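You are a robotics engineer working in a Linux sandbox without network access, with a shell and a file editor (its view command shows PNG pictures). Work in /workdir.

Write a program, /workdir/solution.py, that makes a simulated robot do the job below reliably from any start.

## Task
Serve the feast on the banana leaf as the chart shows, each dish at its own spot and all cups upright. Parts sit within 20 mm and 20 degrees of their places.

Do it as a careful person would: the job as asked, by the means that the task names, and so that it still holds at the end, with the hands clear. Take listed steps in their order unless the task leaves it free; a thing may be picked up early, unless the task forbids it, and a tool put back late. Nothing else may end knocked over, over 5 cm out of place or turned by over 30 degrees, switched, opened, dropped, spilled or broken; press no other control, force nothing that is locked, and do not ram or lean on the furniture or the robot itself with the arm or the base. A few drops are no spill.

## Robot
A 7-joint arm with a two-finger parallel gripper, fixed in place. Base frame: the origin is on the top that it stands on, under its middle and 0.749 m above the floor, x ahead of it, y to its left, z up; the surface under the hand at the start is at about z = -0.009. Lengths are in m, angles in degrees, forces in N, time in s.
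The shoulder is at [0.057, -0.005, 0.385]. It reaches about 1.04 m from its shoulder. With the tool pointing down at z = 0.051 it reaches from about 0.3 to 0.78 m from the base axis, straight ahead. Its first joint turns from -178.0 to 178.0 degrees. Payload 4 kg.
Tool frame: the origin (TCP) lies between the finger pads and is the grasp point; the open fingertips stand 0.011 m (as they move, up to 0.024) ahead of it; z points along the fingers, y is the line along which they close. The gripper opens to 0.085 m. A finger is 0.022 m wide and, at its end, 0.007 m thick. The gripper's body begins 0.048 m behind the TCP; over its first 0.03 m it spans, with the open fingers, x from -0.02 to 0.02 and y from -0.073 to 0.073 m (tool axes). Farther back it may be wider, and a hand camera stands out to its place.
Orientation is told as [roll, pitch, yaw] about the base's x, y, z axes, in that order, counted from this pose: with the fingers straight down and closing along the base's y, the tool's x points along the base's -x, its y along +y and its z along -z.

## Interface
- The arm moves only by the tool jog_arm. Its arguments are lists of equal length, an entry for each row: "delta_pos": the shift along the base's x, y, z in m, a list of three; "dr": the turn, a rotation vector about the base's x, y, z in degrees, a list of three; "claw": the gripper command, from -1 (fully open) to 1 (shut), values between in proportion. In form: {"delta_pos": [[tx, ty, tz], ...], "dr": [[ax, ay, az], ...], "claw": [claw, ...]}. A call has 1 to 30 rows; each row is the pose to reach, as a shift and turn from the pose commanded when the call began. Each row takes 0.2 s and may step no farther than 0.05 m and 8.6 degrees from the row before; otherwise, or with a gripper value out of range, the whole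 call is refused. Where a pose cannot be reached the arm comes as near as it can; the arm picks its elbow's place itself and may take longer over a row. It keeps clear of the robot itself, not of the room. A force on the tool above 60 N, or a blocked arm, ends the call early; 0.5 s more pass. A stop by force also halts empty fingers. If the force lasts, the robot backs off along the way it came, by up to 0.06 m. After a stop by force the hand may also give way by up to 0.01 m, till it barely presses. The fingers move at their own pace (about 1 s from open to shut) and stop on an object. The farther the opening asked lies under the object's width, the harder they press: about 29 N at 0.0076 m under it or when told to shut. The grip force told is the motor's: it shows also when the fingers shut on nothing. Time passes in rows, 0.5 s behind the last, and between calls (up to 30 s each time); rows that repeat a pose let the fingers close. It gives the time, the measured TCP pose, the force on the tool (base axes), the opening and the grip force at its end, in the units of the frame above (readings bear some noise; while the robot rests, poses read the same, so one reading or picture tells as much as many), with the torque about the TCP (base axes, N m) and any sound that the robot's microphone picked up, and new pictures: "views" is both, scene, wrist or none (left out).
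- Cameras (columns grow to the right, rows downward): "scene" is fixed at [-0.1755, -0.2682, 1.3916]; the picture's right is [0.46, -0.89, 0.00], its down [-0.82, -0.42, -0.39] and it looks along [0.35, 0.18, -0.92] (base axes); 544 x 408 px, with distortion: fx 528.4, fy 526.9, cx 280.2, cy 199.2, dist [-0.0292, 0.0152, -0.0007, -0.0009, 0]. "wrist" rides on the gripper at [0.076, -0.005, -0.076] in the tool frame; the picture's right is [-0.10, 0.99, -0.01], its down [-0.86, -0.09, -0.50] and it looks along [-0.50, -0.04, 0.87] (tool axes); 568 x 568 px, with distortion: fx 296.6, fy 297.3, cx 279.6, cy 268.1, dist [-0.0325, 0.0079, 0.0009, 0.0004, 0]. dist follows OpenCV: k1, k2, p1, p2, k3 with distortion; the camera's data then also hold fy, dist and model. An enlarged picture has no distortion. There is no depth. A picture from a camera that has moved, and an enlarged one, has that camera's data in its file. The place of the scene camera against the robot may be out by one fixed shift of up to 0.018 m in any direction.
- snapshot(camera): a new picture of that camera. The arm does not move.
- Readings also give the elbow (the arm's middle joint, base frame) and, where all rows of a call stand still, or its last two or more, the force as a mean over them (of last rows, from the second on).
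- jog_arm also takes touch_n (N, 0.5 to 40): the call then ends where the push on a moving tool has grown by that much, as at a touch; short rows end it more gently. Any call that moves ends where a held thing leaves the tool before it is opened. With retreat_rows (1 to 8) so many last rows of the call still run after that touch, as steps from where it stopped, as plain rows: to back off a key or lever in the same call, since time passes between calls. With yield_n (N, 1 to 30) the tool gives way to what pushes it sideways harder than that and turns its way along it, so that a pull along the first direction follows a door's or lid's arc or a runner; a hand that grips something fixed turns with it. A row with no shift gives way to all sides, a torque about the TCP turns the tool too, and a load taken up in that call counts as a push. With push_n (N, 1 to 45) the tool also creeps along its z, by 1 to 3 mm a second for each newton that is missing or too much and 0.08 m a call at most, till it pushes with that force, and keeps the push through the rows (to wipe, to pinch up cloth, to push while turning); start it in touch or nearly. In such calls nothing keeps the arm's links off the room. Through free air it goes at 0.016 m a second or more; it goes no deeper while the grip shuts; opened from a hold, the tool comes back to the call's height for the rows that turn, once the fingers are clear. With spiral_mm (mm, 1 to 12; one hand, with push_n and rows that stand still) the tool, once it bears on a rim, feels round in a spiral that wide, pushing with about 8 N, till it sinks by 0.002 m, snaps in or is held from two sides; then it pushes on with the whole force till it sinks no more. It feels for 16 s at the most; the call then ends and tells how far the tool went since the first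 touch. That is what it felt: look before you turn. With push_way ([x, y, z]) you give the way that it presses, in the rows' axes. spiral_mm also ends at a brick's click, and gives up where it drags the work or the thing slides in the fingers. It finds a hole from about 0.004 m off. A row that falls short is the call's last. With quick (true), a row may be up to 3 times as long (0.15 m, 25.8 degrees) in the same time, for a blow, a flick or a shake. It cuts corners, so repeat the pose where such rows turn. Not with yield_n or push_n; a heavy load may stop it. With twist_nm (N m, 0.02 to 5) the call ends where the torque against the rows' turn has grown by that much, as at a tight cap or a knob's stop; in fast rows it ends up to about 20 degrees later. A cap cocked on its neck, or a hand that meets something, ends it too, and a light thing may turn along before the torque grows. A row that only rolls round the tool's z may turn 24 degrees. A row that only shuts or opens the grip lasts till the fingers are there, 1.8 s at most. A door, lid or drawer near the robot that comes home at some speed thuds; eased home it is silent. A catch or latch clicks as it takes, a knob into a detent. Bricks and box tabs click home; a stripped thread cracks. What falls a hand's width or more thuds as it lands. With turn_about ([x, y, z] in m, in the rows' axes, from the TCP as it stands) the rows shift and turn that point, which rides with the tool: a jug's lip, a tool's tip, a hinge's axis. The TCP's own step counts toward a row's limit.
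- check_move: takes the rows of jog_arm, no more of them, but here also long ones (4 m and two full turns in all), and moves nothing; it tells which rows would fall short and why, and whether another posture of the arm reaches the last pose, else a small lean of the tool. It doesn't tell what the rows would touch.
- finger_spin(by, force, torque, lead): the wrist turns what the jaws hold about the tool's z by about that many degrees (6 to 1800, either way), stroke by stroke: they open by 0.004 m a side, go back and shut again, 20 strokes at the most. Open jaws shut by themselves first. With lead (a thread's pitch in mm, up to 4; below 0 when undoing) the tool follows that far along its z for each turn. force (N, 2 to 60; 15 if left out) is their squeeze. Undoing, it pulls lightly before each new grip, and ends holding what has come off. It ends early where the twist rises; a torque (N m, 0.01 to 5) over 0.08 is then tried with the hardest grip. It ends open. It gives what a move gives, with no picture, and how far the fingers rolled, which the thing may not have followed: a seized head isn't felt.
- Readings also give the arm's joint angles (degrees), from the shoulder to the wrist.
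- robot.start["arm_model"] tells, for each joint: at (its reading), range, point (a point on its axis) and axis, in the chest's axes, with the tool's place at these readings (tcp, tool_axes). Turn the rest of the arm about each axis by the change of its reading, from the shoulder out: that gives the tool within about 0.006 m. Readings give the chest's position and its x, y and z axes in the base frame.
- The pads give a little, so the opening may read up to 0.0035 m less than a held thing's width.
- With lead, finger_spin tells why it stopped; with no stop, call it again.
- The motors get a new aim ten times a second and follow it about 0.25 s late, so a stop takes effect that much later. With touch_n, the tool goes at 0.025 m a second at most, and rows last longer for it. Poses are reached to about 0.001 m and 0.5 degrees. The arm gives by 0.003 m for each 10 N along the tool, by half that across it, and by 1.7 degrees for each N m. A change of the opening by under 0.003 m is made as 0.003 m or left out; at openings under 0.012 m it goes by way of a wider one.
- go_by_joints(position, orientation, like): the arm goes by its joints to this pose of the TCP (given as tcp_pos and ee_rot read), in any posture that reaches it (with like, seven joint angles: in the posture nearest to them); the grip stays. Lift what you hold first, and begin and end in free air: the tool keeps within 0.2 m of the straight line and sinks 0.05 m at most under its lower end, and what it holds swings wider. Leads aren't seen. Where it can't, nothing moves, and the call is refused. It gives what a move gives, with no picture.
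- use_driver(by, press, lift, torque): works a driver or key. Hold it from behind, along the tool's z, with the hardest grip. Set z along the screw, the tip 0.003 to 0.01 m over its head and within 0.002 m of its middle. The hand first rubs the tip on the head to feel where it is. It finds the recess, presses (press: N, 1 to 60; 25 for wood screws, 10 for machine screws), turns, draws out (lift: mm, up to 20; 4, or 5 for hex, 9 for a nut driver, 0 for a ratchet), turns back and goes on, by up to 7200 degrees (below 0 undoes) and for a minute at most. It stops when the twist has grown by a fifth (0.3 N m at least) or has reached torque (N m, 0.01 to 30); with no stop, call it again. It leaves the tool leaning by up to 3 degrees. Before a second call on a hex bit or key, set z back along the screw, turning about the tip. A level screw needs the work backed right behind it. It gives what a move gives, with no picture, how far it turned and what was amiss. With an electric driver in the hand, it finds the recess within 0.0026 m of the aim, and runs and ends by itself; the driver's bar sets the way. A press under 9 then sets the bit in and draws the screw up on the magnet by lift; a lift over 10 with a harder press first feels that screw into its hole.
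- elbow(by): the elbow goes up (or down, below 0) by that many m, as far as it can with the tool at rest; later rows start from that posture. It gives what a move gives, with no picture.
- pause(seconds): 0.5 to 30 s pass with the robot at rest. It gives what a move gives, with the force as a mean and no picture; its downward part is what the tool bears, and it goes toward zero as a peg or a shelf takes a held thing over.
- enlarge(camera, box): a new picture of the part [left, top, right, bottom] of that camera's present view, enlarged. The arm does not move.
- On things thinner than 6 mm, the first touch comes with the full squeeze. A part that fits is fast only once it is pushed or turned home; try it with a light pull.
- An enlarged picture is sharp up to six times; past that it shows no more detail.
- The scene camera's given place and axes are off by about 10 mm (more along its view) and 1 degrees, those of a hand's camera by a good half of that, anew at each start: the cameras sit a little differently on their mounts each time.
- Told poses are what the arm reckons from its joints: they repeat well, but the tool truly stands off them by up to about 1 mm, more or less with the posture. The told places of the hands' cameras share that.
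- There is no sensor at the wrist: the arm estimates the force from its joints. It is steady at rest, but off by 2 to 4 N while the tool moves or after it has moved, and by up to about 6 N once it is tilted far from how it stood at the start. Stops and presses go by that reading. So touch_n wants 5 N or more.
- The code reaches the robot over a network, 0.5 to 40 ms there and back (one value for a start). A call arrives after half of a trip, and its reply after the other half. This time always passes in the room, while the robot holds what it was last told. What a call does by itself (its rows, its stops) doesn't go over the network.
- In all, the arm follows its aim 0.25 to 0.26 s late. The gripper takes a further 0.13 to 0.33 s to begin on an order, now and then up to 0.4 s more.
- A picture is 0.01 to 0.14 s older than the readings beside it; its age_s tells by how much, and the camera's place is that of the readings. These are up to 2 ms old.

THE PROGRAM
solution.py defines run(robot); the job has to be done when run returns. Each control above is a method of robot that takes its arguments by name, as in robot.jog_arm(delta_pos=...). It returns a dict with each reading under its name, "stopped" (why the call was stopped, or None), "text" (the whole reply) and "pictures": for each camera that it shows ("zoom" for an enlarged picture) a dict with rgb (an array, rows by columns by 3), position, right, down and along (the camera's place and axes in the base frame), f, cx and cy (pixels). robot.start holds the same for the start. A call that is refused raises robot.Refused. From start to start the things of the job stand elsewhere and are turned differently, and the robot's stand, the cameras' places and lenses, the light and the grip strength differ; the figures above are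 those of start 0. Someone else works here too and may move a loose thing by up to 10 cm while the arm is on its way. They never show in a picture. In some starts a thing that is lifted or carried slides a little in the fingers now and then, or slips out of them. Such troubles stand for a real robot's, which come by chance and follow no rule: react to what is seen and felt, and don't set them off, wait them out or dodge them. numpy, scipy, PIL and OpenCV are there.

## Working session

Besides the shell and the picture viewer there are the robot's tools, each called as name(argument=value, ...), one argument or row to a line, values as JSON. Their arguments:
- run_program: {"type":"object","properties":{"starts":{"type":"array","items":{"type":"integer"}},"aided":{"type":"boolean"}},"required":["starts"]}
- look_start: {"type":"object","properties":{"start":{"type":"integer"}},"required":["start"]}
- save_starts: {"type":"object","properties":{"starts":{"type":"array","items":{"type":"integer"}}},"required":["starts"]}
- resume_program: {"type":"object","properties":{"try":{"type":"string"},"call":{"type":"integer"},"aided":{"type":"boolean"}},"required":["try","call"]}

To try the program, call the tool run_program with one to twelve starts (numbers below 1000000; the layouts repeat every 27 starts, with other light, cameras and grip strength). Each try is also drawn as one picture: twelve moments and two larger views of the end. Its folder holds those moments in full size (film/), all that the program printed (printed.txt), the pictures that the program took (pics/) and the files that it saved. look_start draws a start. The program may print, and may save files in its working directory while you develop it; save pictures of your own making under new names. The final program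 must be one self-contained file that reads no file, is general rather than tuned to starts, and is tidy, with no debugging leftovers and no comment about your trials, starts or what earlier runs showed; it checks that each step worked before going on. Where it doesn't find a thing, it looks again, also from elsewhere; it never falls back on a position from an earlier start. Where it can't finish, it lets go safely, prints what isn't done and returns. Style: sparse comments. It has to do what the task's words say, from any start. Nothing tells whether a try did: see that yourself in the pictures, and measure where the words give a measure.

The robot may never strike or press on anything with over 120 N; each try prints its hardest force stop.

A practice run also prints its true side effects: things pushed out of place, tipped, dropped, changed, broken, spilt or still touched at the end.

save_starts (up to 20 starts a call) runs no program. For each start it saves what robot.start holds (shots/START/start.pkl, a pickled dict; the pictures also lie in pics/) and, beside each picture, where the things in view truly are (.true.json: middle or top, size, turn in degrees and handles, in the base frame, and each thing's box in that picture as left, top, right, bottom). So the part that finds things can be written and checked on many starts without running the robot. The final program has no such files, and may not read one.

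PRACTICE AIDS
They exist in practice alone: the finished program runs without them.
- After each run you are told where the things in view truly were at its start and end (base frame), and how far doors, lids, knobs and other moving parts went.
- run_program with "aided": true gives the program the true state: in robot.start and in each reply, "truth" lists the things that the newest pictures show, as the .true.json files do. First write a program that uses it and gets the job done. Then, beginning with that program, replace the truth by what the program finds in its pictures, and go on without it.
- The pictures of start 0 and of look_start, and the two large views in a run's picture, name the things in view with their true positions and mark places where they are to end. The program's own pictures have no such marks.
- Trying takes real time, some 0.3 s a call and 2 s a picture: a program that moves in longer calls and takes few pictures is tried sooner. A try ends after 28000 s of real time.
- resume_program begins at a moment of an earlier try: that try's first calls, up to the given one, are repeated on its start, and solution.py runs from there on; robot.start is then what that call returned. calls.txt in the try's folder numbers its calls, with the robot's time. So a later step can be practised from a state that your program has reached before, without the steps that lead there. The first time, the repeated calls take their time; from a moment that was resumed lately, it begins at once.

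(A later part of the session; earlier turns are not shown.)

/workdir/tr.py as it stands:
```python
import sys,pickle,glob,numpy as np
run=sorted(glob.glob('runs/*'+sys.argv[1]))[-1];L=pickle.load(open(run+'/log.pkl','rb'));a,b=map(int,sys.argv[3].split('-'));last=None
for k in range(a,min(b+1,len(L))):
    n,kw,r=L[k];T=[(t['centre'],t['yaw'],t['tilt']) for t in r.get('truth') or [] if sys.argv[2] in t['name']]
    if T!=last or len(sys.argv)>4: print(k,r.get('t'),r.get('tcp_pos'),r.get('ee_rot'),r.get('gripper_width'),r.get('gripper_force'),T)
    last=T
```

run_program(
  starts=[220,221,222,223,224,226,228,231,232,233,234,235],
  aided=true,
)

```text
start 220: the program ran to its end; ended at 773 s after 298 calls; force stops 0; side effects: none; picture: runs/027_start220/film.png
truly, at the start (base frame, m): thoran cup middle [0.189, 0.482, 0.022], turned 174.0 degrees; curd relish cup middle [0.357, -0.064, 0.022], turned -45.0 degrees; beetroot relish cup middle [0.048, 0.484, 0.022], turned 137.0 degrees; avial cup middle [0.28, -0.017, 0.022], turned -164.0 degrees; fried bean cup middle [0.517, -0.081, 0.022], turned -20.0 degrees; pumpkin curry cup middle [0.103, 0.406, 0.022], turned -171.0 degrees; ginger pickle cup middle [0.46, -0.007, 0.02], turned -162.0 degrees; mango pickle cup middle [0.593, 0.021, 0.02], turned -123.0 degrees; lime pickle cup middle [0.031, 0.389, 0.02], turned -23.0 degrees; jaggery payasam tumbler middle [0.14, 0.299, 0.036], turned -146.0 degrees; milk payasam tumbler middle [0.513, -0.214, 0.035], turned 57.0 degrees; red rice mound middle [0.241, 0.149, 0.028], turned 141.0 degrees; red rice mound middle [0.057, 0.326, 0.026], turned -143.0 degrees; small pappadam middle [0.618, 0.145, 0.017], turned -114.0 degrees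; rice fritter middle [-0.054, 0.336, 0.021], turned 55.0 degrees; jaggery banana chunk middle [0.194, 0.328, 0.019], turned -144.0 degrees
truly, at the end (base frame, m): thoran cup middle [0.423, 0.193, 0.024], turned 130.0 degrees; curd relish cup middle [0.325, 0.269, 0.024], turned 21.0 degrees; beetroot relish cup middle [0.373, 0.231, 0.024], turned 87.0 degrees; avial cup middle [0.472, 0.154, 0.024], turned 124.0 degrees; fried bean cup middle [0.384, 0.143, 0.024], turned 14.0 degrees; pumpkin curry cup middle [0.433, 0.105, 0.024], turned 118.0 degrees; ginger pickle cup middle [0.227, 0.322, 0.021], turned -98.0 degrees; mango pickle cup middle [0.28, 0.304, 0.021], turned -72.0 degrees; lime pickle cup middle [0.247, 0.261, 0.021], turned -105.0 degrees; jaggery payasam tumbler middle [0.369, 0.024, 0.036], turned 147.0 degrees; milk payasam tumbler middle [0.32, 0.063, 0.036], turned 88.0 degrees; red rice mound middle [0.229, 0.165, 0.028], turned 148.0 degrees; red rice mound middle [0.28, 0.124, 0.028], turned 107.0 degrees; small pappadam middle [0.165, 0.193, 0.019], turned -71.0 degrees; rice fritter middle [0.308, 0.196, 0.023], turned -14.0 degrees; jaggery banana chunk middle [0.174, 0.314, 0.019], turned -129.0 degrees
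The feast is served.

start 221: the program ran to its end; ended at 723 s after 290 calls; force stops 0; side effects: none; picture: runs/027_start221/film.png
truly, at the start (base frame, m): thoran cup middle [0.123, 0.365, 0.023], turned -103.0 degrees; curd relish cup middle [0.241, 0.421, 0.023], turned -167.0 degrees; beetroot relish cup middle [0.277, -0.076, 0.021], turned -34.0 degrees; avial cup middle [0.153, 0.56, 0.021], turned 1.0 degrees; fried bean cup middle [0.037, 0.458, 0.021], turned 80.0 degrees; pumpkin curry cup middle [0.57, 0.148, 0.021], turned 4.0 degrees; ginger pickle cup middle [-0.042, 0.373, 0.018], turned -119.0 degrees; mango pickle cup middle [0.364, 0.03, 0.02], turned 0.0 degrees; lime pickle cup middle [0.592, -0.02, 0.018], turned 117.0 degrees; jaggery payasam tumbler middle [0.218, 0.318, 0.037], turned 15.0 degrees; milk payasam tumbler middle [0.433, 0.13, 0.037], turned 77.0 degrees; red rice mound middle [0.08, 0.522, 0.025], turned -176.0 degrees; red rice mound middle [0.476, -0.08, 0.025], turned -152.0 degrees; small pappadam middle [0.439, -0.203, 0.016], turned -157.0 degrees; rice fritter middle [-0.084, 0.397, 0.02], turned 60.0 degrees; jaggery banana chunk middle [0.006, 0.538, 0.015], turned 161.0 degrees
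truly, at the end (base frame, m): thoran cup middle [0.417, 0.203, 0.023], turned -156.0 degrees; curd relish cup middle [0.331, 0.31, 0.023], turned -165.0 degrees; beetroot relish cup middle [0.374, 0.258, 0.023], turned -63.0 degrees; avial cup middle [0.458, 0.148, 0.023], turned -78.0 degrees; fried bean cup middle [0.36, 0.157, 0.023], turned 12.0 degrees; pumpkin curry cup middle [0.403, 0.104, 0.023], turned -10.0 degrees; ginger pickle cup middle [0.239, 0.395, 0.02], turned -144.0 degrees; mango pickle cup middle [0.291, 0.361, 0.02], turned 51.0 degrees; lime pickle cup middle [0.245, 0.324, 0.02], turned 176.0 degrees; jaggery payasam tumbler middle [0.313, 0.034, 0.037], turned -44.0 degrees; milk payasam tumbler middle [0.27, 0.088, 0.037], turned 133.0 degrees; red rice mound middle [0.198, 0.222, 0.027], turned 153.0 degrees; red rice mound middle [0.244, 0.164, 0.027], turned -85.0 degrees; small pappadam middle [0.137, 0.269, 0.018], turned -62.0 degrees; rice fritter middle [0.292, 0.236, 0.022], turned 42.0 degrees; jaggery banana chunk middle [0.179, 0.4, 0.017], turned 130.0 degrees
The feast is served.

start 222: the program ran to its end; ended at 680 s after 281 calls; force stops 0; side effects: none; picture: runs/027_start222/film.png
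truly, at the start (base frame, m): thoran cup middle [0.425, 0.088, 0.02], turned 123.0 degrees; curd relish cup middle [0.614, 0.121, 0.019], turned -109.0 degrees; beetroot relish cup middle [0.254, -0.461, 0.019], turned -124.0 degrees; avial cup middle [0.57, 0.016, 0.019], turned -138.0 degrees; fried bean cup middle [0.072, -0.338, 0.019], turned 62.0 degrees; pumpkin curry cup middle [0.048, -0.175, 0.019], turned 118.0 degrees; ginger pickle cup middle [0.509, 0.114, 0.016], turned -69.0 degrees; mango pickle cup middle [0.155, -0.222, 0.018], turned -119.0 degrees; lime pickle cup middle [0.472, 0.263, 0.016], turned 123.0 degrees; jaggery payasam tumbler middle [0.619, 0.184, 0.031], turned -146.0 degrees; milk payasam tumbler middle [0.276, -0.306, 0.033], turned 57.0 degrees; red rice mound middle [0.344, -0.041, 0.024], turned -45.0 degrees; red rice mound middle [0.425, -0.076, 0.024], turned -22.0 degrees; small pappadam middle [0.076, -0.466, 0.013], turned -129.0 degrees; rice fritter middle [0.173, -0.395, 0.018], turned 110.0 degrees; jaggery banana chunk middle [0.681, 0.121, 0.013], turned 81.0 degrees
truly, at the end (base frame, m): thoran cup middle [0.332, -0.25, 0.021], turned 72.0 degrees; curd relish cup middle [0.415, -0.15, 0.021], turned -145.0 degrees; beetroot relish cup middle [0.374, -0.201, 0.021], turned -92.0 degrees; avial cup middle [0.292, -0.3, 0.021], turned 166.0 degrees; fried bean cup middle [0.283, -0.207, 0.021], turned 106.0 degrees; pumpkin curry cup middle [0.24, -0.256, 0.021], turned 116.0 degrees; ginger pickle cup middle [0.475, -0.047, 0.018], turned -90.0 degrees; mango pickle cup middle [0.455, -0.101, 0.018], turned -67.0 degrees; lime pickle cup middle [0.411, -0.065, 0.018], turned 82.0 degrees; jaggery payasam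 tumbler middle [0.158, -0.187, 0.033], turned 109.0 degrees; milk payasam tumbler middle [0.197, -0.138, 0.033], turned 26.0 degrees; red rice mound middle [0.307, -0.043, 0.024], turned -51.0 degrees; red rice mound middle [0.264, -0.096, 0.024], turned -40.0 degrees; small pappadam middle [0.339, 0.022, 0.015], turned -32.0 degrees; rice fritter middle [0.341, -0.127, 0.02], turned -175.0 degrees; jaggery banana chunk middle [0.469, 0.011, 0.015], turned 51.0 degrees
The feast is served.

start 223: the program ran to its end; ended at 731 s after 284 calls; force stops 0; side effects: none; picture: runs/027_start223/film.png
truly, at the start (base frame, m): thoran cup middle [0.179, -0.213, 0.02], turned -36.0 degrees; curd relish cup middle [0.712, 0.078, 0.02], turned 48.0 degrees; beetroot relish cup middle [0.232, -0.06, 0.022], turned 59.0 degrees; avial cup middle [0.169, -0.122, 0.02], turned 55.0 degrees; fried bean cup middle [0.642, 0.145, 0.02], turned 38.0 degrees; pumpkin curry cup middle [0.781, 0.135, 0.02], turned 63.0 degrees; ginger pickle cup middle [0.642, 0.336, 0.017], turned -44.0 degrees; mango pickle cup middle [0.31, -0.099, 0.019], turned -154.0 degrees; lime pickle cup middle [0.728, 0.262, 0.017], turned -156.0 degrees; jaggery payasam tumbler middle [0.858, 0.163, 0.034], turned -165.0 degrees; milk payasam tumbler middle [0.293, -0.418, 0.034], turned 51.0 degrees; red rice mound middle [0.655, 0.0, 0.026], turned -163.0 degrees; red rice mound middle [0.71, 0.182, 0.023], turned 134.0 degrees; small pappadam middle [0.351, -0.268, 0.016], turned 19.0 degrees; rice fritter middle [0.228, -0.282, 0.019], turned 20.0 degrees; jaggery banana chunk middle [0.59, 0.12, 0.015], turned 145.0 degrees
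truly, at the end (base frame, m): thoran cup middle [0.439, -0.201, 0.022], turned 97.0 degrees; curd relish cup middle [0.549, -0.113, 0.022], turned 86.0 degrees; beetroot relish cup middle [0.492, -0.155, 0.022], turned -168.0 degrees; avial cup middle [0.383, -0.245, 0.022], turned -82.0 degrees; fried bean cup middle [0.392, -0.143, 0.022], turned 1.0 degrees; pumpkin curry cup middle [0.338, -0.187, 0.022], turned -15.0 degrees; ginger pickle cup middle [0.633, -0.015, 0.019], turned -70.0 degrees; mango pickle cup middle [0.601, -0.07, 0.019], turned -111.0 degrees; lime pickle cup middle [0.561, -0.021, 0.019], turned -171.0 degrees; jaggery payasam tumbler middle [0.262, -0.098, 0.036], turned 88.0 degrees; milk payasam tumbler middle [0.317, -0.054, 0.036], turned 107.0 degrees; red rice mound middle [0.457, 0.024, 0.026], turned -153.0 degrees; red rice mound middle [0.398, -0.022, 0.026], turned 117.0 degrees; small pappadam middle [0.502, 0.087, 0.016], turned 69.0 degrees; rice fritter middle [0.472, -0.071, 0.021], turned 73.0 degrees; jaggery banana chunk middle [0.639, 0.047, 0.015], turned -141.0 degrees
The feast is served.

start 224: the program ran to its end; ended at 780 s after 321 calls; force stops 0; side effects: none; picture: runs/027_start224/film.png
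truly, at the start (base frame, m): thoran cup middle [0.275, 0.494, 0.022], turned -46.0 degrees; curd relish cup middle [0.263, -0.13, 0.02], turned 94.0 degrees; beetroot relish cup middle [0.198, -0.064, 0.02], turned -112.0 degrees; avial cup middle [0.53, -0.035, 0.02], turned 20.0 degrees; fried bean cup middle [0.327, 0.554, 0.02], turned 154.0 degrees; pumpkin curry cup middle [0.402, 0.657, 0.02], turned 40.0 degrees; ginger pickle cup middle [0.232, 0.692, 0.017], turned 80.0 degrees; mango pickle cup middle [0.485, -0.084, 0.017], turned -98.0 degrees; lime pickle cup middle [0.187, 0.644, 0.017], turned 140.0 degrees; jaggery payasam tumbler middle [0.448, 0.608, 0.033], turned 144.0 degrees; milk payasam tumbler middle [0.29, 0.116, 0.035], turned -87.0 degrees; red rice mound middle [0.334, 0.315, 0.026], turned -176.0 degrees; red rice mound middle [0.327, 0.411, 0.026], turned -1.0 degrees; small pappadam middle [0.155, 0.131, 0.014], turned 78.0 degrees; rice fritter middle [0.327, -0.031, 0.019], turned 18.0 degrees; jaggery banana chunk middle [0.117, 0.696, 0.014], turned 88.0 degrees
truly, at the end (base frame, m): thoran cup middle [0.435, 0.183, 0.022], turned -110.0 degrees; curd relish cup middle [0.42, 0.318, 0.022], turned -129.0 degrees; beetroot relish cup middle [0.426, 0.25, 0.022], turned 47.0 degrees; avial cup middle [0.44, 0.114, 0.022], turned 43.0 degrees; fried bean cup middle [0.36, 0.177, 0.022], turned 115.0 degrees; pumpkin curry cup middle [0.368, 0.108, 0.022], turned 0.0 degrees; ginger pickle cup middle [0.388, 0.437, 0.019], turned 93.0 degrees; mango pickle cup middle [0.415, 0.382, 0.019], turned -42.0 degrees; lime pickle cup middle [0.353, 0.375, 0.019], turned 111.0 degrees; jaggery payasam tumbler middle [0.256, 0.096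, 0.035], turned 33.0 degrees; milk payasam tumbler middle [0.251, 0.167, 0.035], turned -68.0 degrees; red rice mound middle [0.27, 0.246, 0.026], turned 178.0 degrees; red rice mound middle [0.262, 0.319, 0.026], turned 1.0 degrees; small pappadam middle [0.237, 0.387, 0.016], turned 175.0 degrees; rice fritter middle [0.347, 0.277, 0.021], turned 50.0 degrees; jaggery banana chunk middle [0.341, 0.476, 0.016], turned 95.0 degrees
The feast is served.

start 226: the program ran to its end; ended at 822 s after 357 calls; force stops 0; side effects: none; picture: runs/027_start226/film.png
truly, at the start (base frame, m): thoran cup middle [0.336, 0.298, 0.018], turned 5.0 degrees; curd relish cup middle [0.427, 0.294, 0.018], turned 175.0 degrees; beetroot relish cup middle [0.262, 0.345, 0.017], turned 33.0 degrees; avial cup middle [0.389, 0.43, 0.017], turned -90.0 degrees; fried bean cup middle [0.553, -0.213, 0.017], turned -37.0 degrees; pumpkin curry cup middle [0.199, -0.144, 0.017], turned -57.0 degrees; ginger pickle cup middle [0.465, -0.33, 0.014], turned 47.0 degrees; mango pickle cup middle [0.363, 0.476, 0.014], turned -164.0 degrees; lime pickle cup middle [0.257, 0.455, 0.014], turned 107.0 degrees; jaggery payasam tumbler middle [0.416, 0.48, 0.029], turned -45.0 degrees; milk payasam tumbler middle [0.266, -0.046, 0.03], turned 151.0 degrees; red rice mound middle [0.339, -0.269, 0.02], turned 165.0 degrees; red rice mound middle [0.534, 0.451, 0.02], turned -169.0 degrees; rice fritter middle [0.317, -0.175, 0.016], turned 159.0 degrees; jaggery banana chunk middle [0.499, 0.328, 0.011], turned -25.0 degrees; jaggery banana chunk middle [0.235, -0.31, 0.011], turned -67.0 degrees
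truly, at the end (base frame, m): thoran cup middle [0.449, -0.003, 0.018], turned -46.0 degrees; curd relish cup middle [0.454, 0.119, 0.018], turned 155.0 degrees; beetroot relish cup middle [0.454, 0.059, 0.018], turned -18.0 degrees; avial cup middle [0.451, -0.062, 0.018], turned -10.0 degrees; fried bean cup middle [0.39, -0.001, 0.018], turned -6.0 degrees; pumpkin curry cup middle [0.388, -0.061, 0.018], turned -126.0 degrees; ginger pickle cup middle [0.438, 0.231, 0.016], turned 110.0 degrees; mango pickle cup middle [0.455, 0.178, 0.016], turned 169.0 degrees; lime pickle cup middle [0.401, 0.179, 0.016], turned 76.0 degrees; jaggery payasam tumbler middle [0.288, -0.06, 0.03], turned -83.0 degrees; milk payasam tumbler middle [0.29, 0.001, 0.03], turned 172.0 degrees; red rice mound middle [0.313, 0.07, 0.022], turned -133.0 degrees; red rice mound middle [0.314, 0.135, 0.022], turned 173.0 degrees; small pappadam middle [0.298, 0.203, 0.013], turned -71.0 degrees; rice fritter middle [0.386, 0.093, 0.017], turned -152.0 degrees; jaggery banana chunk middle [0.398, 0.269, 0.013], turned -90.0 degrees
The feast is served.

start 228: the program ran to its end; ended at 739 s after 305 calls; force stops 0; side effects: none; picture: runs/027_start228/film.png
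truly, at the start (base frame, m): thoran cup middle [0.186, 0.49, 0.025], turned -107.0 degrees; curd relish cup middle [0.668, 0.003, 0.025], turned -130.0 degrees; beetroot relish cup middle [0.551, -0.177, 0.025], turned 74.0 degrees; avial cup middle [0.128, 0.357, 0.025], turned 144.0 degrees; fried bean cup middle [0.421, -0.178, 0.025], turned -124.0 degrees; pumpkin curry cup middle [0.126, 0.271, 0.025], turned 43.0 degrees; ginger pickle cup middle [0.058, 0.294, 0.022], turned 64.0 degrees; mango pickle cup middle [0.453, -0.018, 0.024], turned -63.0 degrees; lime pickle cup middle [0.025, 0.404, 0.022], turned 97.0 degrees; jaggery payasam tumbler middle [0.263, 0.411, 0.037], turned -116.0 degrees; milk payasam tumbler middle [0.517, 0.093, 0.039], turned 73.0 degrees; red rice mound middle [0.344, 0.129, 0.03], turned -90.0 degrees; red rice mound middle [0.33, 0.244, 0.03], turned -154.0 degrees; small pappadam middle [0.306, -0.064, 0.02], turned -27.0 degrees; rice fritter middle [0.651, -0.075, 0.024], turned 104.0 degrees; jaggery banana chunk middle [0.162, 0.239, 0.019], turned 64.0 degrees
truly, at the end (base frame, m): thoran cup middle [0.481, 0.124, 0.027], turned -162.0 degrees; curd relish cup middle [0.394, 0.21, 0.027], turned -102.0 degrees; beetroot relish cup middle [0.439, 0.165, 0.027], turned 118.0 degrees; avial cup middle [0.527, 0.08, 0.027], turned 75.0 degrees; fried bean cup middle [0.438, 0.078, 0.027], turned -91.0 degrees; pumpkin curry cup middle [0.483, 0.034, 0.027], turned -76.0 degrees; ginger pickle cup middle [0.301, 0.274, 0.024], turned 30.0 degrees; mango pickle cup middle [0.352, 0.251, 0.024], turned -20.0 degrees; lime pickle cup middle [0.314, 0.211, 0.024], turned 36.0 degrees; jaggery payasam tumbler middle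 [0.412, -0.041, 0.039], turned 174.0 degrees; milk payasam tumbler middle [0.366, 0.004, 0.039], turned 69.0 degrees; red rice mound middle [0.331, 0.07, 0.03], turned -129.0 degrees; red rice mound middle [0.288, 0.117, 0.03], turned -127.0 degrees; small pappadam middle [0.225, 0.15, 0.021], turned 72.0 degrees; rice fritter middle [0.367, 0.14, 0.026], turned 134.0 degrees; jaggery banana chunk middle [0.246, 0.272, 0.021], turned 45.0 degrees
The feast is served.

start 231: the program ran to its end; ended at 922 s after 392 calls; force stops 0; side effects: none; picture: runs/027_start231/film.png
truly, at the start (base frame, m): thoran cup middle [0.158, 0.333, 0.021], turned 115.0 degrees; curd relish cup middle [0.474, -0.112, 0.019], turned -143.0 degrees; beetroot relish cup middle [0.456, 0.089, 0.021], turned -139.0 degrees; avial cup middle [0.263, -0.07, 0.019], turned -43.0 degrees; fried bean cup middle [0.381, -0.172, 0.019], turned -159.0 degrees; pumpkin curry cup middle [0.176, 0.427, 0.019], turned 109.0 degrees; ginger pickle cup middle [-0.069, 0.355, 0.016], turned -165.0 degrees; mango pickle cup middle [0.381, 0.017, 0.018], turned -76.0 degrees; lime pickle cup middle [0.054, 0.316, 0.016], turned -101.0 degrees; jaggery payasam tumbler middle [0.155, 0.558, 0.031], turned 141.0 degrees; milk payasam tumbler middle [0.415, -0.235, 0.031], turned 107.0 degrees; red rice mound middle [0.268, 0.49, 0.022], turned 159.0 degrees; red rice mound middle [0.115, 0.624, 0.018], turned 63.0 degrees; small pappadam middle [0.075, 0.516, 0.014], turned -54.0 degrees; rice fritter middle [0.524, -0.056, 0.018], turned 126.0 degrees; jaggery banana chunk middle [0.0, 0.337, 0.013], turned 120.0 degrees
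truly, at the end (base frame, m): thoran cup middle [0.428, 0.161, 0.021], turned 66.0 degrees; curd relish cup middle [0.35, 0.257, 0.021], turned -81.0 degrees; beetroot relish cup middle [0.388, 0.209, 0.021], turned -122.0 degrees; avial cup middle [0.464, 0.114, 0.021], turned -52.0 degrees; fried bean cup middle [0.378, 0.122, 0.021], turned -129.0 degrees; pumpkin curry cup middle [0.415, 0.075, 0.021], turned 38.0 degrees; ginger pickle cup middle [0.267, 0.332, 0.018], turned 138.0 degrees; mango pickle cup middle [0.316, 0.302, 0.018], turned -30.0 degrees; lime pickle cup middle [0.273, 0.268, 0.018], turned -88.0 degrees; jaggery payasam tumbler middle [0.337, 0.012, 0.033], turned 27.0 degrees; milk payasam tumbler middle [0.299, 0.059, 0.033], turned 166.0 degrees; red rice mound middle [0.234, 0.178, 0.024], turned 132.0 degrees; red rice mound middle [0.274, 0.128, 0.024], turned 122.0 degrees; small pappadam middle [0.18, 0.221, 0.016], turned -13.0 degrees; rice fritter middle [0.317, 0.192, 0.02], turned -164.0 degrees; jaggery banana chunk middle [0.216, 0.335, 0.015], turned 128.0 degrees
The feast is served.

start 232: the program ran to its end; ended at 697 s after 278 calls; force stops 0; side effects: none; picture: runs/027_start232/film.png
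truly, at the start (base frame, m): thoran cup middle [0.219, -0.314, 0.02], turned -77.0 degrees; curd relish cup middle [0.53, -0.327, 0.02], turned 118.0 degrees; beetroot relish cup middle [0.373, 0.262, 0.02], turned -172.0 degrees; avial cup middle [0.268, 0.183, 0.02], turned -88.0 degrees; fried bean cup middle [0.256, 0.277, 0.02], turned -97.0 degrees; pumpkin curry cup middle [0.351, 0.19, 0.02], turned 50.0 degrees; ginger pickle cup middle [0.326, -0.333, 0.018], turned 29.0 degrees; mango pickle cup middle [0.15, 0.227, 0.018], turned 75.0 degrees; lime pickle cup middle [0.105, 0.299, 0.018], turned -11.0 degrees; jaggery payasam tumbler middle [0.406, -0.513, 0.033], turned 69.0 degrees; milk payasam tumbler middle [0.189, 0.319, 0.033], turned -146.0 degrees; red rice mound middle [0.321, -0.475, 0.024], turned -33.0 degrees; red rice mound middle [0.45, 0.232, 0.024], turned 157.0 degrees; small pappadam middle [0.306, -0.249, 0.017], turned -46.0 degrees; rice fritter middle [0.436, -0.375, 0.019], turned -124.0 degrees; jaggery banana chunk middle [0.223, 0.158, 0.015], turned -165.0 degrees
truly, at the end (base frame, m): thoran cup middle [0.432, -0.17, 0.022], turned -35.0 degrees; curd relish cup middle [0.421, -0.045, 0.022], turned 143.0 degrees; beetroot relish cup middle [0.426, -0.107, 0.022], turned 134.0 degrees; avial cup middle [0.436, -0.232, 0.022], turned -155.0 degrees; fried bean cup middle [0.365, -0.175, 0.022], turned -118.0 degrees; pumpkin curry cup middle [0.372, -0.238, 0.022], turned -21.0 degrees; ginger pickle cup middle [0.394, 0.066, 0.019], turned 104.0 degrees; mango pickle cup middle [0.417, 0.015, 0.019], turned -12.0 degrees; lime pickle cup middle [0.362, 0.009, 0.019], turned -44.0 degrees; jaggery payasam tumbler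 middle [0.268, -0.247, 0.035], turned 68.0 degrees; milk payasam tumbler middle [0.263, -0.184, 0.035], turned 103.0 degrees; red rice mound middle [0.281, -0.11, 0.026], turned -43.0 degrees; red rice mound middle [0.275, -0.045, 0.026], turned 70.0 degrees; small pappadam middle [0.252, 0.022, 0.017], turned 3.0 degrees; rice fritter middle [0.355, -0.081, 0.021], turned -90.0 degrees; jaggery banana chunk middle [0.349, 0.101, 0.017], turned -175.0 degrees
The feast is served.

start 233: the program ran to its end; ended at 735 s after 307 calls; force stops 0; side effects: none; picture: runs/027_start233/film.png
truly, at the start (base frame, m): thoran cup middle [0.384, 0.247, 0.024], turned 123.0 degrees; curd relish cup middle [0.457, 0.295, 0.024], turned 136.0 degrees; beetroot relish cup middle [0.347, 0.333, 0.024], turned -86.0 degrees; avial cup middle [0.269, -0.502, 0.019], turned -69.0 degrees; fried bean cup middle [0.128, -0.317, 0.018], turned -88.0 degrees; pumpkin curry cup middle [0.49, -0.358, 0.024], turned 159.0 degrees; ginger pickle cup middle [0.502, 0.226, 0.021], turned 74.0 degrees; mango pickle cup middle [0.34, -0.369, 0.021], turned 51.0 degrees; lime pickle cup middle [0.178, 0.321, 0.021], turned -2.0 degrees; jaggery payasam tumbler middle [0.395, 0.054, 0.039], turned -18.0 degrees; milk payasam tumbler middle [0.431, -0.509, 0.025], turned -56.0 degrees; red rice mound middle [0.353, 0.146, 0.029], turned -121.0 degrees; red rice mound middle [0.249, 0.203, 0.027], turned -54.0 degrees; small pappadam middle [0.235, -0.213, 0.02], turned 67.0 degrees; rice fritter middle [0.278, -0.324, 0.023], turned 52.0 degrees; jaggery banana chunk middle [0.277, 0.32, 0.018], turned -105.0 degrees
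truly, at the end (base frame, m): thoran cup middle [0.439, -0.151, 0.026], turned 89.0 degrees; curd relish cup middle [0.439, -0.016, 0.026], turned 96.0 degrees; beetroot relish cup middle [0.439, -0.082, 0.026], turned -147.0 degrees; avial cup middle [0.438, -0.217, 0.026], turned -36.0 degrees; fried bean cup middle [0.372, -0.15, 0.026], turned -41.0 degrees; pumpkin curry cup middle [0.372, -0.216, 0.026], turned 175.0 degrees; ginger pickle cup middle [0.419, 0.102, 0.023], turned 73.0 degrees; mango pickle cup middle [0.439, 0.046, 0.023], turned 114.0 degrees; lime pickle cup middle [0.381, 0.045, 0.023], turned -67.0 degrees; jaggery payasam tumbler middle [0.261, -0.216, 0.039], turned -80.0 degrees; milk payasam tumbler middle [0.261, -0.15, 0.039], turned 1.0 degrees; red rice mound middle [0.285, -0.004, 0.029], turned -128.0 degrees; red rice mound middle [0.286, -0.075, 0.029], turned -126.0 degrees; small pappadam middle [0.267, 0.066, 0.02], turned 153.0 degrees; rice fritter middle [0.365, -0.05, 0.025], turned 94.0 degrees; jaggery banana chunk middle [0.376, 0.141, 0.02], turned -90.0 degrees
The feast is served.

start 234: the program ran to its end; ended at 716 s after 278 calls; force stops 0; side effects: none; picture: runs/027_start234/film.png
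truly, at the start (base frame, m): thoran cup middle [0.319, 0.664, 0.023], turned 141.0 degrees; curd relish cup middle [0.179, 0.071, 0.023], turned -29.0 degrees; beetroot relish cup middle [0.475, 0.515, 0.023], turned -44.0 degrees; avial cup middle [0.37, 0.519, 0.023], turned -94.0 degrees; fried bean cup middle [0.299, 0.537, 0.023], turned 165.0 degrees; pumpkin curry cup middle [0.245, -0.12, 0.023], turned 8.0 degrees; ginger pickle cup middle [0.169, 0.607, 0.02], turned -177.0 degrees; mango pickle cup middle [0.257, -0.001, 0.02], turned -168.0 degrees; lime pickle cup middle [0.384, -0.061, 0.02], turned -133.0 degrees; jaggery payasam tumbler middle [0.432, 0.413, 0.037], turned 80.0 degrees; milk payasam tumbler middle [0.333, -0.173, 0.035], turned -108.0 degrees; red rice mound middle [0.432, 0.596, 0.026], turned -8.0 degrees; red rice mound middle [0.506, -0.06, 0.026], turned 116.0 degrees; small pappadam middle [0.276, 0.136, 0.019], turned -80.0 degrees; rice fritter middle [0.363, 0.383, 0.024], turned 23.0 degrees; jaggery banana chunk middle [0.151, 0.55, 0.017], turned -108.0 degrees
truly, at the end (base frame, m): thoran cup middle [0.422, 0.15, 0.025], turned 88.0 degrees; curd relish cup middle [0.427, 0.273, 0.025], turned -172.0 degrees; beetroot relish cup middle [0.424, 0.211, 0.025], turned -63.0 degrees; avial cup middle [0.419, 0.088, 0.025], turned -144.0 degrees; fried bean cup middle [0.359, 0.152, 0.025], turned 129.0 degrees; pumpkin curry cup middle [0.354, 0.093, 0.025], turned 35.0 degrees; ginger pickle cup middle [0.415, 0.384, 0.022], turned 123.0 degrees; mango pickle cup middle [0.43, 0.332, 0.022], turned -31.0 degrees; lime pickle cup middle [0.376, 0.334, 0.022], turned -99.0 degrees; jaggery payasam tumbler middle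 [0.254, 0.096, 0.037], turned -35.0 degrees; milk payasam tumbler middle [0.257, 0.158, 0.037], turned -31.0 degrees; red rice mound middle [0.286, 0.291, 0.028], turned -7.0 degrees; red rice mound middle [0.285, 0.227, 0.028], turned 169.0 degrees; small pappadam middle [0.272, 0.359, 0.019], turned -53.0 degrees; rice fritter middle [0.358, 0.247, 0.024], turned 4.0 degrees; jaggery banana chunk middle [0.377, 0.423, 0.019], turned 178.0 degrees
The feast is served.

start 235: the program ran to its end; ended at 720 s after 283 calls; force stops 0; side effects: none; picture: runs/027_start235/film.png
truly, at the start (base frame, m): thoran cup middle [0.421, 0.084, 0.021], turned -179.0 degrees; curd relish cup middle [0.532, 0.06, 0.02], turned 66.0 degrees; beetroot relish cup middle [0.288, -0.342, 0.022], turned 157.0 degrees; avial cup middle [0.065, -0.245, 0.02], turned 49.0 degrees; fried bean cup middle [0.042, -0.313, 0.02], turned -30.0 degrees; pumpkin curry cup middle [0.607, 0.103, 0.02], turned -50.0 degrees; ginger pickle cup middle [0.141, -0.356, 0.017], turned 21.0 degrees; mango pickle cup middle [0.192, -0.215, 0.019], turned -83.0 degrees; lime pickle cup middle [0.443, 0.286, 0.017], turned -9.0 degrees; jaggery payasam tumbler middle [0.52, -0.016, 0.034], turned -36.0 degrees; milk payasam tumbler middle [-0.024, -0.277, 0.033], turned 76.0 degrees; red rice mound middle [0.423, 0.23, 0.024], turned 176.0 degrees; red rice mound middle [0.498, 0.175, 0.024], turned 63.0 degrees; small pappadam middle [0.185, -0.489, 0.015], turned -172.0 degrees; rice fritter middle [0.716, 0.164, 0.008], turned 172.0 degrees; jaggery banana chunk middle [0.624, 0.157, 0.014], turned -50.0 degrees
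truly, at the end (base frame, m): thoran cup middle [0.331, -0.262, 0.022], turned 130.0 degrees; curd relish cup middle [0.415, -0.16, 0.022], turned 28.0 degrees; beetroot relish cup middle [0.375, -0.21, 0.022], turned 178.0 degrees; avial cup middle [0.291, -0.313, 0.022], turned -165.0 degrees; fried bean cup middle [0.281, -0.22, 0.022], turned 0.0 degrees; pumpkin curry cup middle [0.24, -0.27, 0.022], turned -107.0 degrees; ginger pickle cup middle [0.474, -0.056, 0.019], turned 19.0 degrees; mango pickle cup middle [0.454, -0.113, 0.019], turned -85.0 degrees; lime pickle cup middle [0.408, -0.076, 0.019], turned -90.0 degrees; jaggery payasam tumbler middle [0.154, -0.206, 0.035], turned 5.0 degrees; milk payasam tumbler middle [0.196, -0.15, 0.035], turned 139.0 degrees; red rice mound middle [0.307, -0.055, 0.026], turned 127.0 degrees; red rice mound middle [0.263, -0.109, 0.026], turned 18.0 degrees; small pappadam middle [0.337, 0.011, 0.017], turned -101.0 degrees; rice fritter middle [0.34, -0.138, 0.021], turned 119.0 degrees; jaggery banana chunk middle [0.468, 0.0, 0.016], turned 51.0 degrees
The feast is served.
```

```bash
cd /workdir && python3 ev.py 027
```

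```text
027_start220 299 calls 772.8 s {'no route': 2, 'held': 18, 'recover': 1}
    mm 1.4 beet | tilt 0.0 banana* | yaw 1.2 banana* | The feast is served.
027_start221 291 calls 722.7 s {'held': 18}
    mm 2.2 beet | tilt 0.0 banana* | yaw 0.9 banana* | The feast is served.
027_start222 282 calls 679.6 s {'held': 18}
    mm 2.4 beet | tilt 0.0 thoran | yaw 0.5 chunk* | The feast is served.
027_start223 285 calls 730.9 s {'held': 18}
    mm 2.9 banana* | tilt 0.0 thoran | yaw 0.4 chunk* | The feast is served.
027_start224 322 calls 779.8 s {'held': 19, 'SLIPPED': 1, 'recover': 2}
    mm 2.8 milk payasam | tilt 0.0 thoran | yaw 0.8 chunk* | The feast is served.
027_start226 358 calls 821.8 s {'held': 20, 'PICK FAILED': 1, 'recover': 2, 'CARRY STOP': 1, 'SLIPPED': 1}
    mm 3.0 thoran | tilt 180.0 pappadam | yaw 0.9 chunk | The feast is served.
027_start228 306 calls 738.9 s {'held': 20, 'CARRY STOP': 1, 'SLIPPED': 1, 'recover': 1}
    mm 2.9 rice | tilt 0.0 chunk* | yaw 1.5 chunk* | The feast is served.
027_start231 393 calls 922.1 s {'TRAVEL STOPPED': 3, 'held': 23, 'recover': 5, 'CARRY STOP': 2, 'SLIPPED': 2}
    mm 1.6 ginger | tilt 0.0 thoran | yaw 0.7 banana* | The feast is served.
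027_start232 279 calls 696.5 s {'held': 18}
    mm 1.6 ginger | tilt 0.0 thoran | yaw 0.7 banana* | The feast is served.
027_start233 308 calls 735.4 s {'held': 20, 'CARRY STOP': 1, 'SLIPPED': 1, 'recover': 1}
    mm 2.0 banana* | tilt 0.0 chunk* | yaw 0.4 chunk | The feast is served.
027_start234 279 calls 715.5 s {'held': 18}
    mm 2.4 pumpkin | tilt 0.0 banana* | yaw 0.7 banana* | The feast is served.
027_start235 284 calls 720.2 s {'held': 18}
    mm 4.1 jaggery payasam | tilt 0.0 banana* | yaw 0.6 banana* | The feast is served.
```

View /workdir/runs/027_start231/film.png

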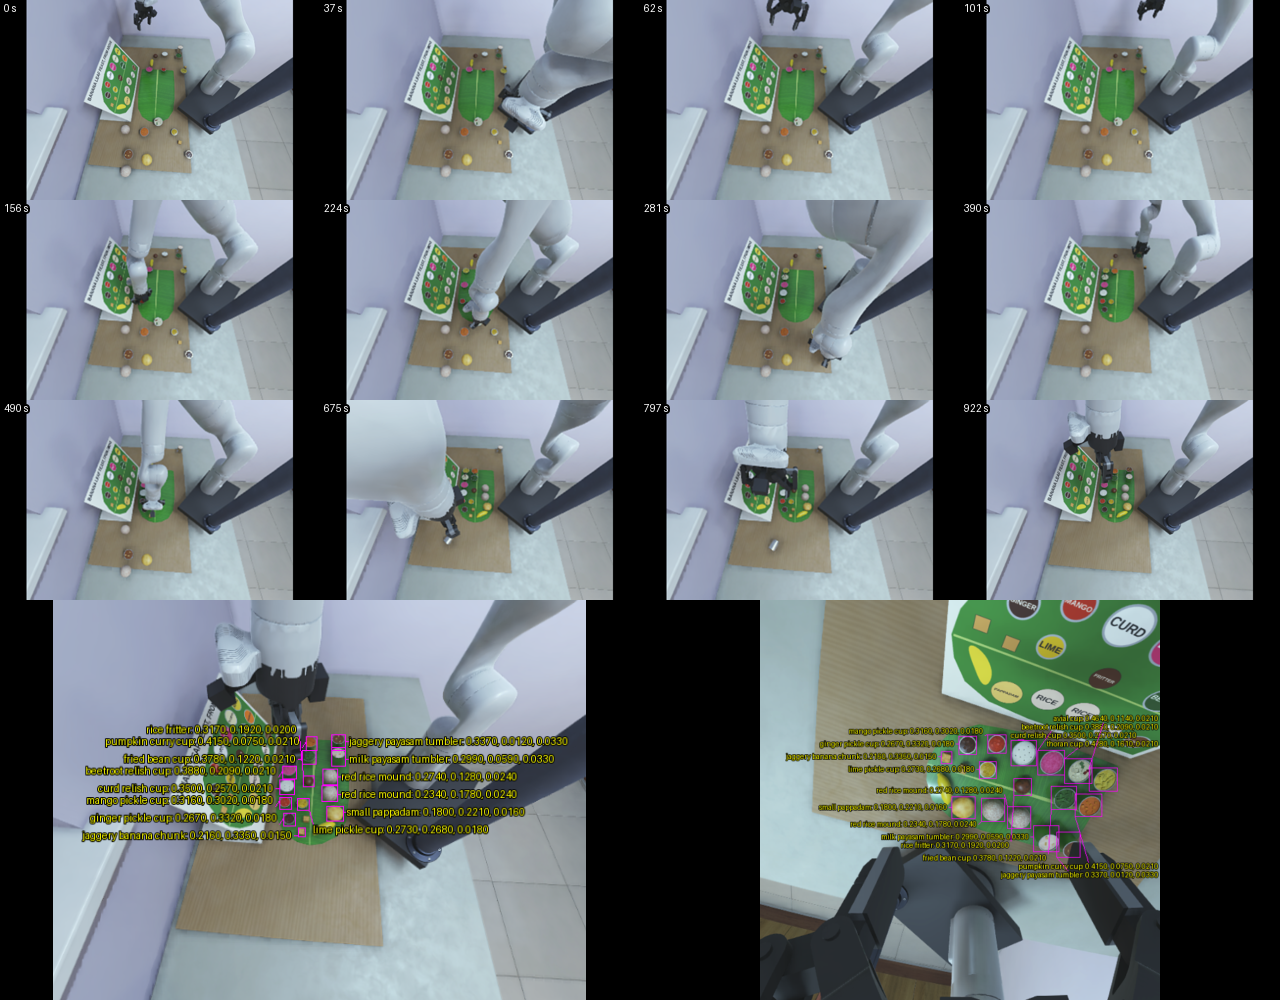

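```bash
cd /workdir && grep -v -E 'peek|feel False|travel|\] route|found' runs/027_start231/dev.txt | cut -c1-330 | tail -75; python3 tr.py 027_start226 papp 0-400 | cut -c1-200
```

```text
[19 19s] TRAVEL STOPPED t: 22.2
tcp_pos: [0.3048, 0.2911, 0.4594]
ee_rot: [-0.3, 3.1, -130.1]
ft_force: [-0.2, 0.9, 2.2]
ft_torque: [-0.19, 0.1, 0.08]
gripper_width: 0.0852
gripper_force: 0.0
joint angles: [90.8, 8.1, 48.7, 90.4, -6.8, 81.3, 8.2]
elbow: [0.0671, 0.0639, 0.8008]
joints allow a turn about the tool's z of: [20.0, -170.0]
chest position: [0.0001, -0.0001, 0.3847]
chest axes: [[1.0, 0.0, 0.0], [0.0, 1.0, 0.0], [0.0, 0.0, 1.0]]
[48 94s] chart misfit 0.15349131023409335
[48 208s] --- serve mango 0 [0.3796 0.0177 0.0183]
[54 234s] held mango 0.0339 0.0289 0.0332 23.9
[60 246s] --- serve beet 0 [0.4554 0.0902 0.021 ]
[66 258s] held beet 0.0467 0.0417 0.046 25.1
[72 268s] --- serve avial 0 [ 0.2642 -0.0691  0.019 ]
[78 280s] held avial 0.0467 0.0417 0.0464 25.8
[80 287s] feel True [ 0.0003 -0.0004  0.0007] [-1.3, 0.7, 0.6] 25.1
[84 293s] --- serve thoran 0 [0.1559 0.3337 0.019 ]
[91 308s] held thoran 0.0467 0.0417 0.0468 32.1
[97 320s] --- serve curd 0 [ 0.4743 -0.1112  0.019 ]
[103 332s] held curd 0.0467 0.0417 0.046 24.0
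[109 345s] --- serve ginger 0 [-0.0683  0.3545  0.0163]
[116 359s] held ginger 0.0339 0.0289 0.0336 29.0
[118 368s] feel True [0.0002 0.0006 0.0008] [-0.3, 1.5, 1.1] 29.4
[122 374s] --- serve lime 0 [0.0532 0.3165 0.0163]
[129 387s] held lime 0.0339 0.0289 0.0328 22.2
[135 400s] --- serve chunk 0 [-0.0003  0.3373  0.0135]
[141 412s] held chunk 0.0184 0.0144 0.018 22.4
[147 424s] --- serve pumpkin 0 [0.1763 0.4263 0.019 ]
[153 437s] held pumpkin 0.0467 0.0417 0.0464 24.3
[159 451s] --- serve beans 0 [ 0.3818 -0.1712  0.019 ]
[165 463s] held beans 0.0467 0.0417 0.0464 31.6
[167 471s] feel True [ 0.0001 -0.0006  0.0212] [-1.2, 0.9, 0.5] 36.3
[168 473s] feel True [ 0.0002 -0.0006  0.0212] [-1.2, 0.9, -0.1] 37.2
[173 481s] --- serve fritter 0 [ 0.5237 -0.0549  0.0181]
[179 493s] held fritter 0.0368 0.0349 0.0348 1.0
[186 508s] --- serve chunk 0 [ 0.2852 -0.1265  0.0076]
[192 520s] held chunk 0.0184 0.0144 0.0184 23.6
[195 532s] feel True [0.0006 0.0006 0.0076] [-1.6, -0.4, 4.0] 23.5
[196 534s] feel True [ 0.0004 -0.0004  0.0076] [-1.0, -0.4, 3.3] 24.0
[200 540s] check chunk 0.93 0.87 0.0108 [-0.07  0.08  0.12]
[200 540s] recover chunk 0.27
[205 552s] --- serve chunk 1 [0.2388 0.2893 0.0155]
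[211 563s] held chunk 0.0184 0.0144 0.018 23.1
[217 575s] --- serve banana 0 [0.4952 0.0219 0.0175]
[225 590s] held banana 0.0248 0.0195 0.0228 22.1
[231 607s] --- serve rice 0 [0.1139 0.6232 0.0172]
[237 619s] held rice 0.0517 0.0452 0.048 12.4
[244 638s] --- serve pappadam 0 [0.0749 0.5155 0.014 ]
[250 650s] held pappadam 0.0535 0.0465 0.05 18.1
[256 666s] --- serve rice 0 [0.2661 0.4899 0.0222]
[263 680s] held rice 0.0517 0.0452 0.0484 15.3
[269 695s] --- serve jaggery payasam 0 [0.1527 0.5575 0.0311]
[275 706s] held jaggery payasam 0.0432 0.0382 0.042 24.5
[276 710s] CARRY STOP stopped in row 13: the held thing left the tool; the commanded pose is now the measured one 0.0384 0.1
[286 714s] SLIPPED jaggery payasam None [0.2292 0.4393 0.0951]
[289 717s] recover jaggery payasam 0.27
[293 726s] recover jaggery payasam 0.4
[307 771s] mouth [np.float64(0.81), np.float64(0.81), np.float64(0.81), np.float64(0.65), np.float64(0.65), np.float64(0.65)]
[307 771s] --- serve jaggery payasam 1 [0.2094 0.507  0.0273]
[315 783s] held jaggery payasam 0.0432 0.0382 0.0424 26.2
[316 785s] CARRY STOP stopped in row 7: the held thing left the tool; the commanded pose is now the measured one 0.0376 0.0
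[326 790s] SLIPPED jaggery payasam None [0.209  0.5135 0.1122]
[329 793s] recover jaggery payasam 0.27
[333 801s] recover jaggery payasam 0.4
[350 844s] mouth [np.float64(0.83), np.float64(0.82), np.float64(0.82), np.float64(0.64), np.float64(0.63), np.float64(0.64)]
[350 844s] --- serve jaggery payasam 2 [0.1683 0.5108 0.0273]
[356 853s] held jaggery payasam 0.0432 0.0382 0.0424 27.6
[359 867s] feel True [ 0.0005 -0.0004  0.0025] [2.2, 0.2, 0.0] 27.8
[364 875s] --- serve milk payasam 0 [ 0.4164 -0.2336  0.0311]
[372 888s] held milk payasam 0.0432 0.0382 0.042 23.5
[392 943s] end cpu 79.17983446
0 0.0 [0.247, 0.3669, 0.2581] [0.0, 0.0, 0.0] 0.0853 0.1 []
3 6.5 [0.2723, 0.2528, 0.4603] [-0.2, 24.1, -129.9] 0.0853 0.1 [([0.175, -0.324, 0.011], 136.0, 0)]
7 11.0 [0.3845, 0.0576, 0.4599] [0.1, 23.8, -170.2] 0.0853 0.0 []
11 15.5 [0.3461, -0.1653, 0.4599] [-0.1, 23.7, 149.8] 0.0853 0.1 [([0.175, -0.324, 0.011], 136.0, 0)]
23 50.5 [0.3976, -0.0315, 0.3794] [-16.8, 35.4, -178.6] 0.0853 0.0 []
25 56.6 [0.3926, 0.0842, 0.3958] [8.4, 33.7, -168.2] 0.0853 0.1 [([0.175, -0.324, 0.011], 136.0, 0)]
32 78.2 [0.3889, 0.2542, 0.2891] [-0.7, 12.1, -141.5] 0.0853 0.1 []
34 84.7 [0.2018, 0.2577, 0.29] [-0.2, 11.8, -118.0] 0.0853 0.1 [([0.175, -0.324, 0.011], 136.0, 0)]
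36 90.8 [0.2472, 0.4644, 0.2896] [-0.7, 12.1, -111.7] 0.0853 0.0 []
118 309.6 [0.4646, -0.3298, 0.1061] [0.1, 0.1, -149.9] 0.0455 0.0 [([0.175, -0.324, 0.011], 136.0, 0)]
126 329.8 [0.4379, 0.2305, 0.0317] [0.1, -0.2, -86.6] 0.0333 29.0 []
129 333.3 [0.4371, 0.231, 0.107] [0.3, -0.1, -87.0] 0.0416 0.0 [([0.175, -0.324, 0.011], 136.0, 0)]
131 341.6 [0.2562, 0.4554, 0.1065] [-0.1, 0.1, -119.7] 0.0455 0.2 []
215 482.4 [0.1983, -0.1445, 0.1066] [0.0, 15.4, -59.8] 0.0588 0.0 [([0.175, -0.324, 0.011], 136.0, 0)]
222 499.1 [0.3853, -0.0648, 0.0322] [-0.2, 15.3, -128.6] 0.0463 29.6 []
228 513.9 [0.3162, -0.174, 0.1052] [0.0, -0.4, 150.0] 0.0489 0.0 [([0.175, -0.324, 0.011], 136.0, 0)]
236 530.0 [0.3858, 0.0929, 0.0312] [0.0, -0.2, -160.9] 0.0351 1.0 []
241 541.0 [0.2337, -0.3087, 0.1083] [-0.3, 0.2, -156.8] 0.0307 0.1 [([0.175, -0.324, 0.011], 136.0, 0)]
249 560.4 [0.3879, 0.2274, 0.0325] [0.1, 0.3, -90.6] 0.0177 25.7 []
252 563.9 [0.3869, 0.2266, 0.1089] [-0.2, 0.1, -91.1] 0.0255 0.1 [([0.175, -0.324, 0.011], 136.0, 0)]
262 592.3 [0.3352, 0.2546, 0.0319] [-0.1, -0.3, 28.8] 0.0229 17.7 []
281 641.5 [0.3416, -0.2669, 0.1049] [-0.1, -14.8, -164.7] 0.0645 0.0 [([0.175, -0.324, 0.011], 136.0, 0)]
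297 680.0 [0.1745, -0.3231, 0.0274] [0.0, -0.1, 165.3] 0.0497 13.8 [([0.175, -0.323, 0.012], 136.0, 1)]
299 684.5 [0.3609, -0.1351, 0.0776] [0.1, 0.0, -148.4] 0.0463 0.1 [([0.332, -0.138, 0.012], -138.0, 176)]
300 685.2 [0.3608, -0.1351, 0.0775] [0.0, 0.0, -148.4] 0.0463 0.0 [([0.332, -0.139, 0.011], -138.0, 180)]
323 726.3 [0.331, -0.1391, 0.0271] [-0.2, 0.0, -165.4] 0.0491 12.9 [([0.332, -0.138, 0.011], -138.0, 179)]
325 731.9 [0.2978, 0.2013, 0.0771] [0.1, 0.0, -97.7] 0.0491 12.5 [([0.298, 0.202, 0.061], -71.0, 180)]
326 735.2 [0.2984, 0.2016, 0.029] [0.0, 0.1, -97.7] 0.0491 13.3 [([0.298, 0.203, 0.013], -71.0, 180)]
332 745.4 [0.4198, 0.4795, 0.1067] [0.1, 15.0, -30.2] 0.0559 0.0 []
346 781.0 [0.3671, -0.0672, 0.2125] [-0.3, 12.0, -132.8] 0.0853 0.1 [([0.298, 0.203, 0.013], -71.0, 180)]
348 788.3 [0.3147, -0.0571, 0.2129] [-0.7, 12.0, -79.3] 0.0853 0.0 []
351 796.9 [0.3489, 0.0423, 0.2127] [-0.3, 11.7, -111.6] 0.0853 0.0 [([0.298, 0.203, 0.013], -71.0, 180)]
```

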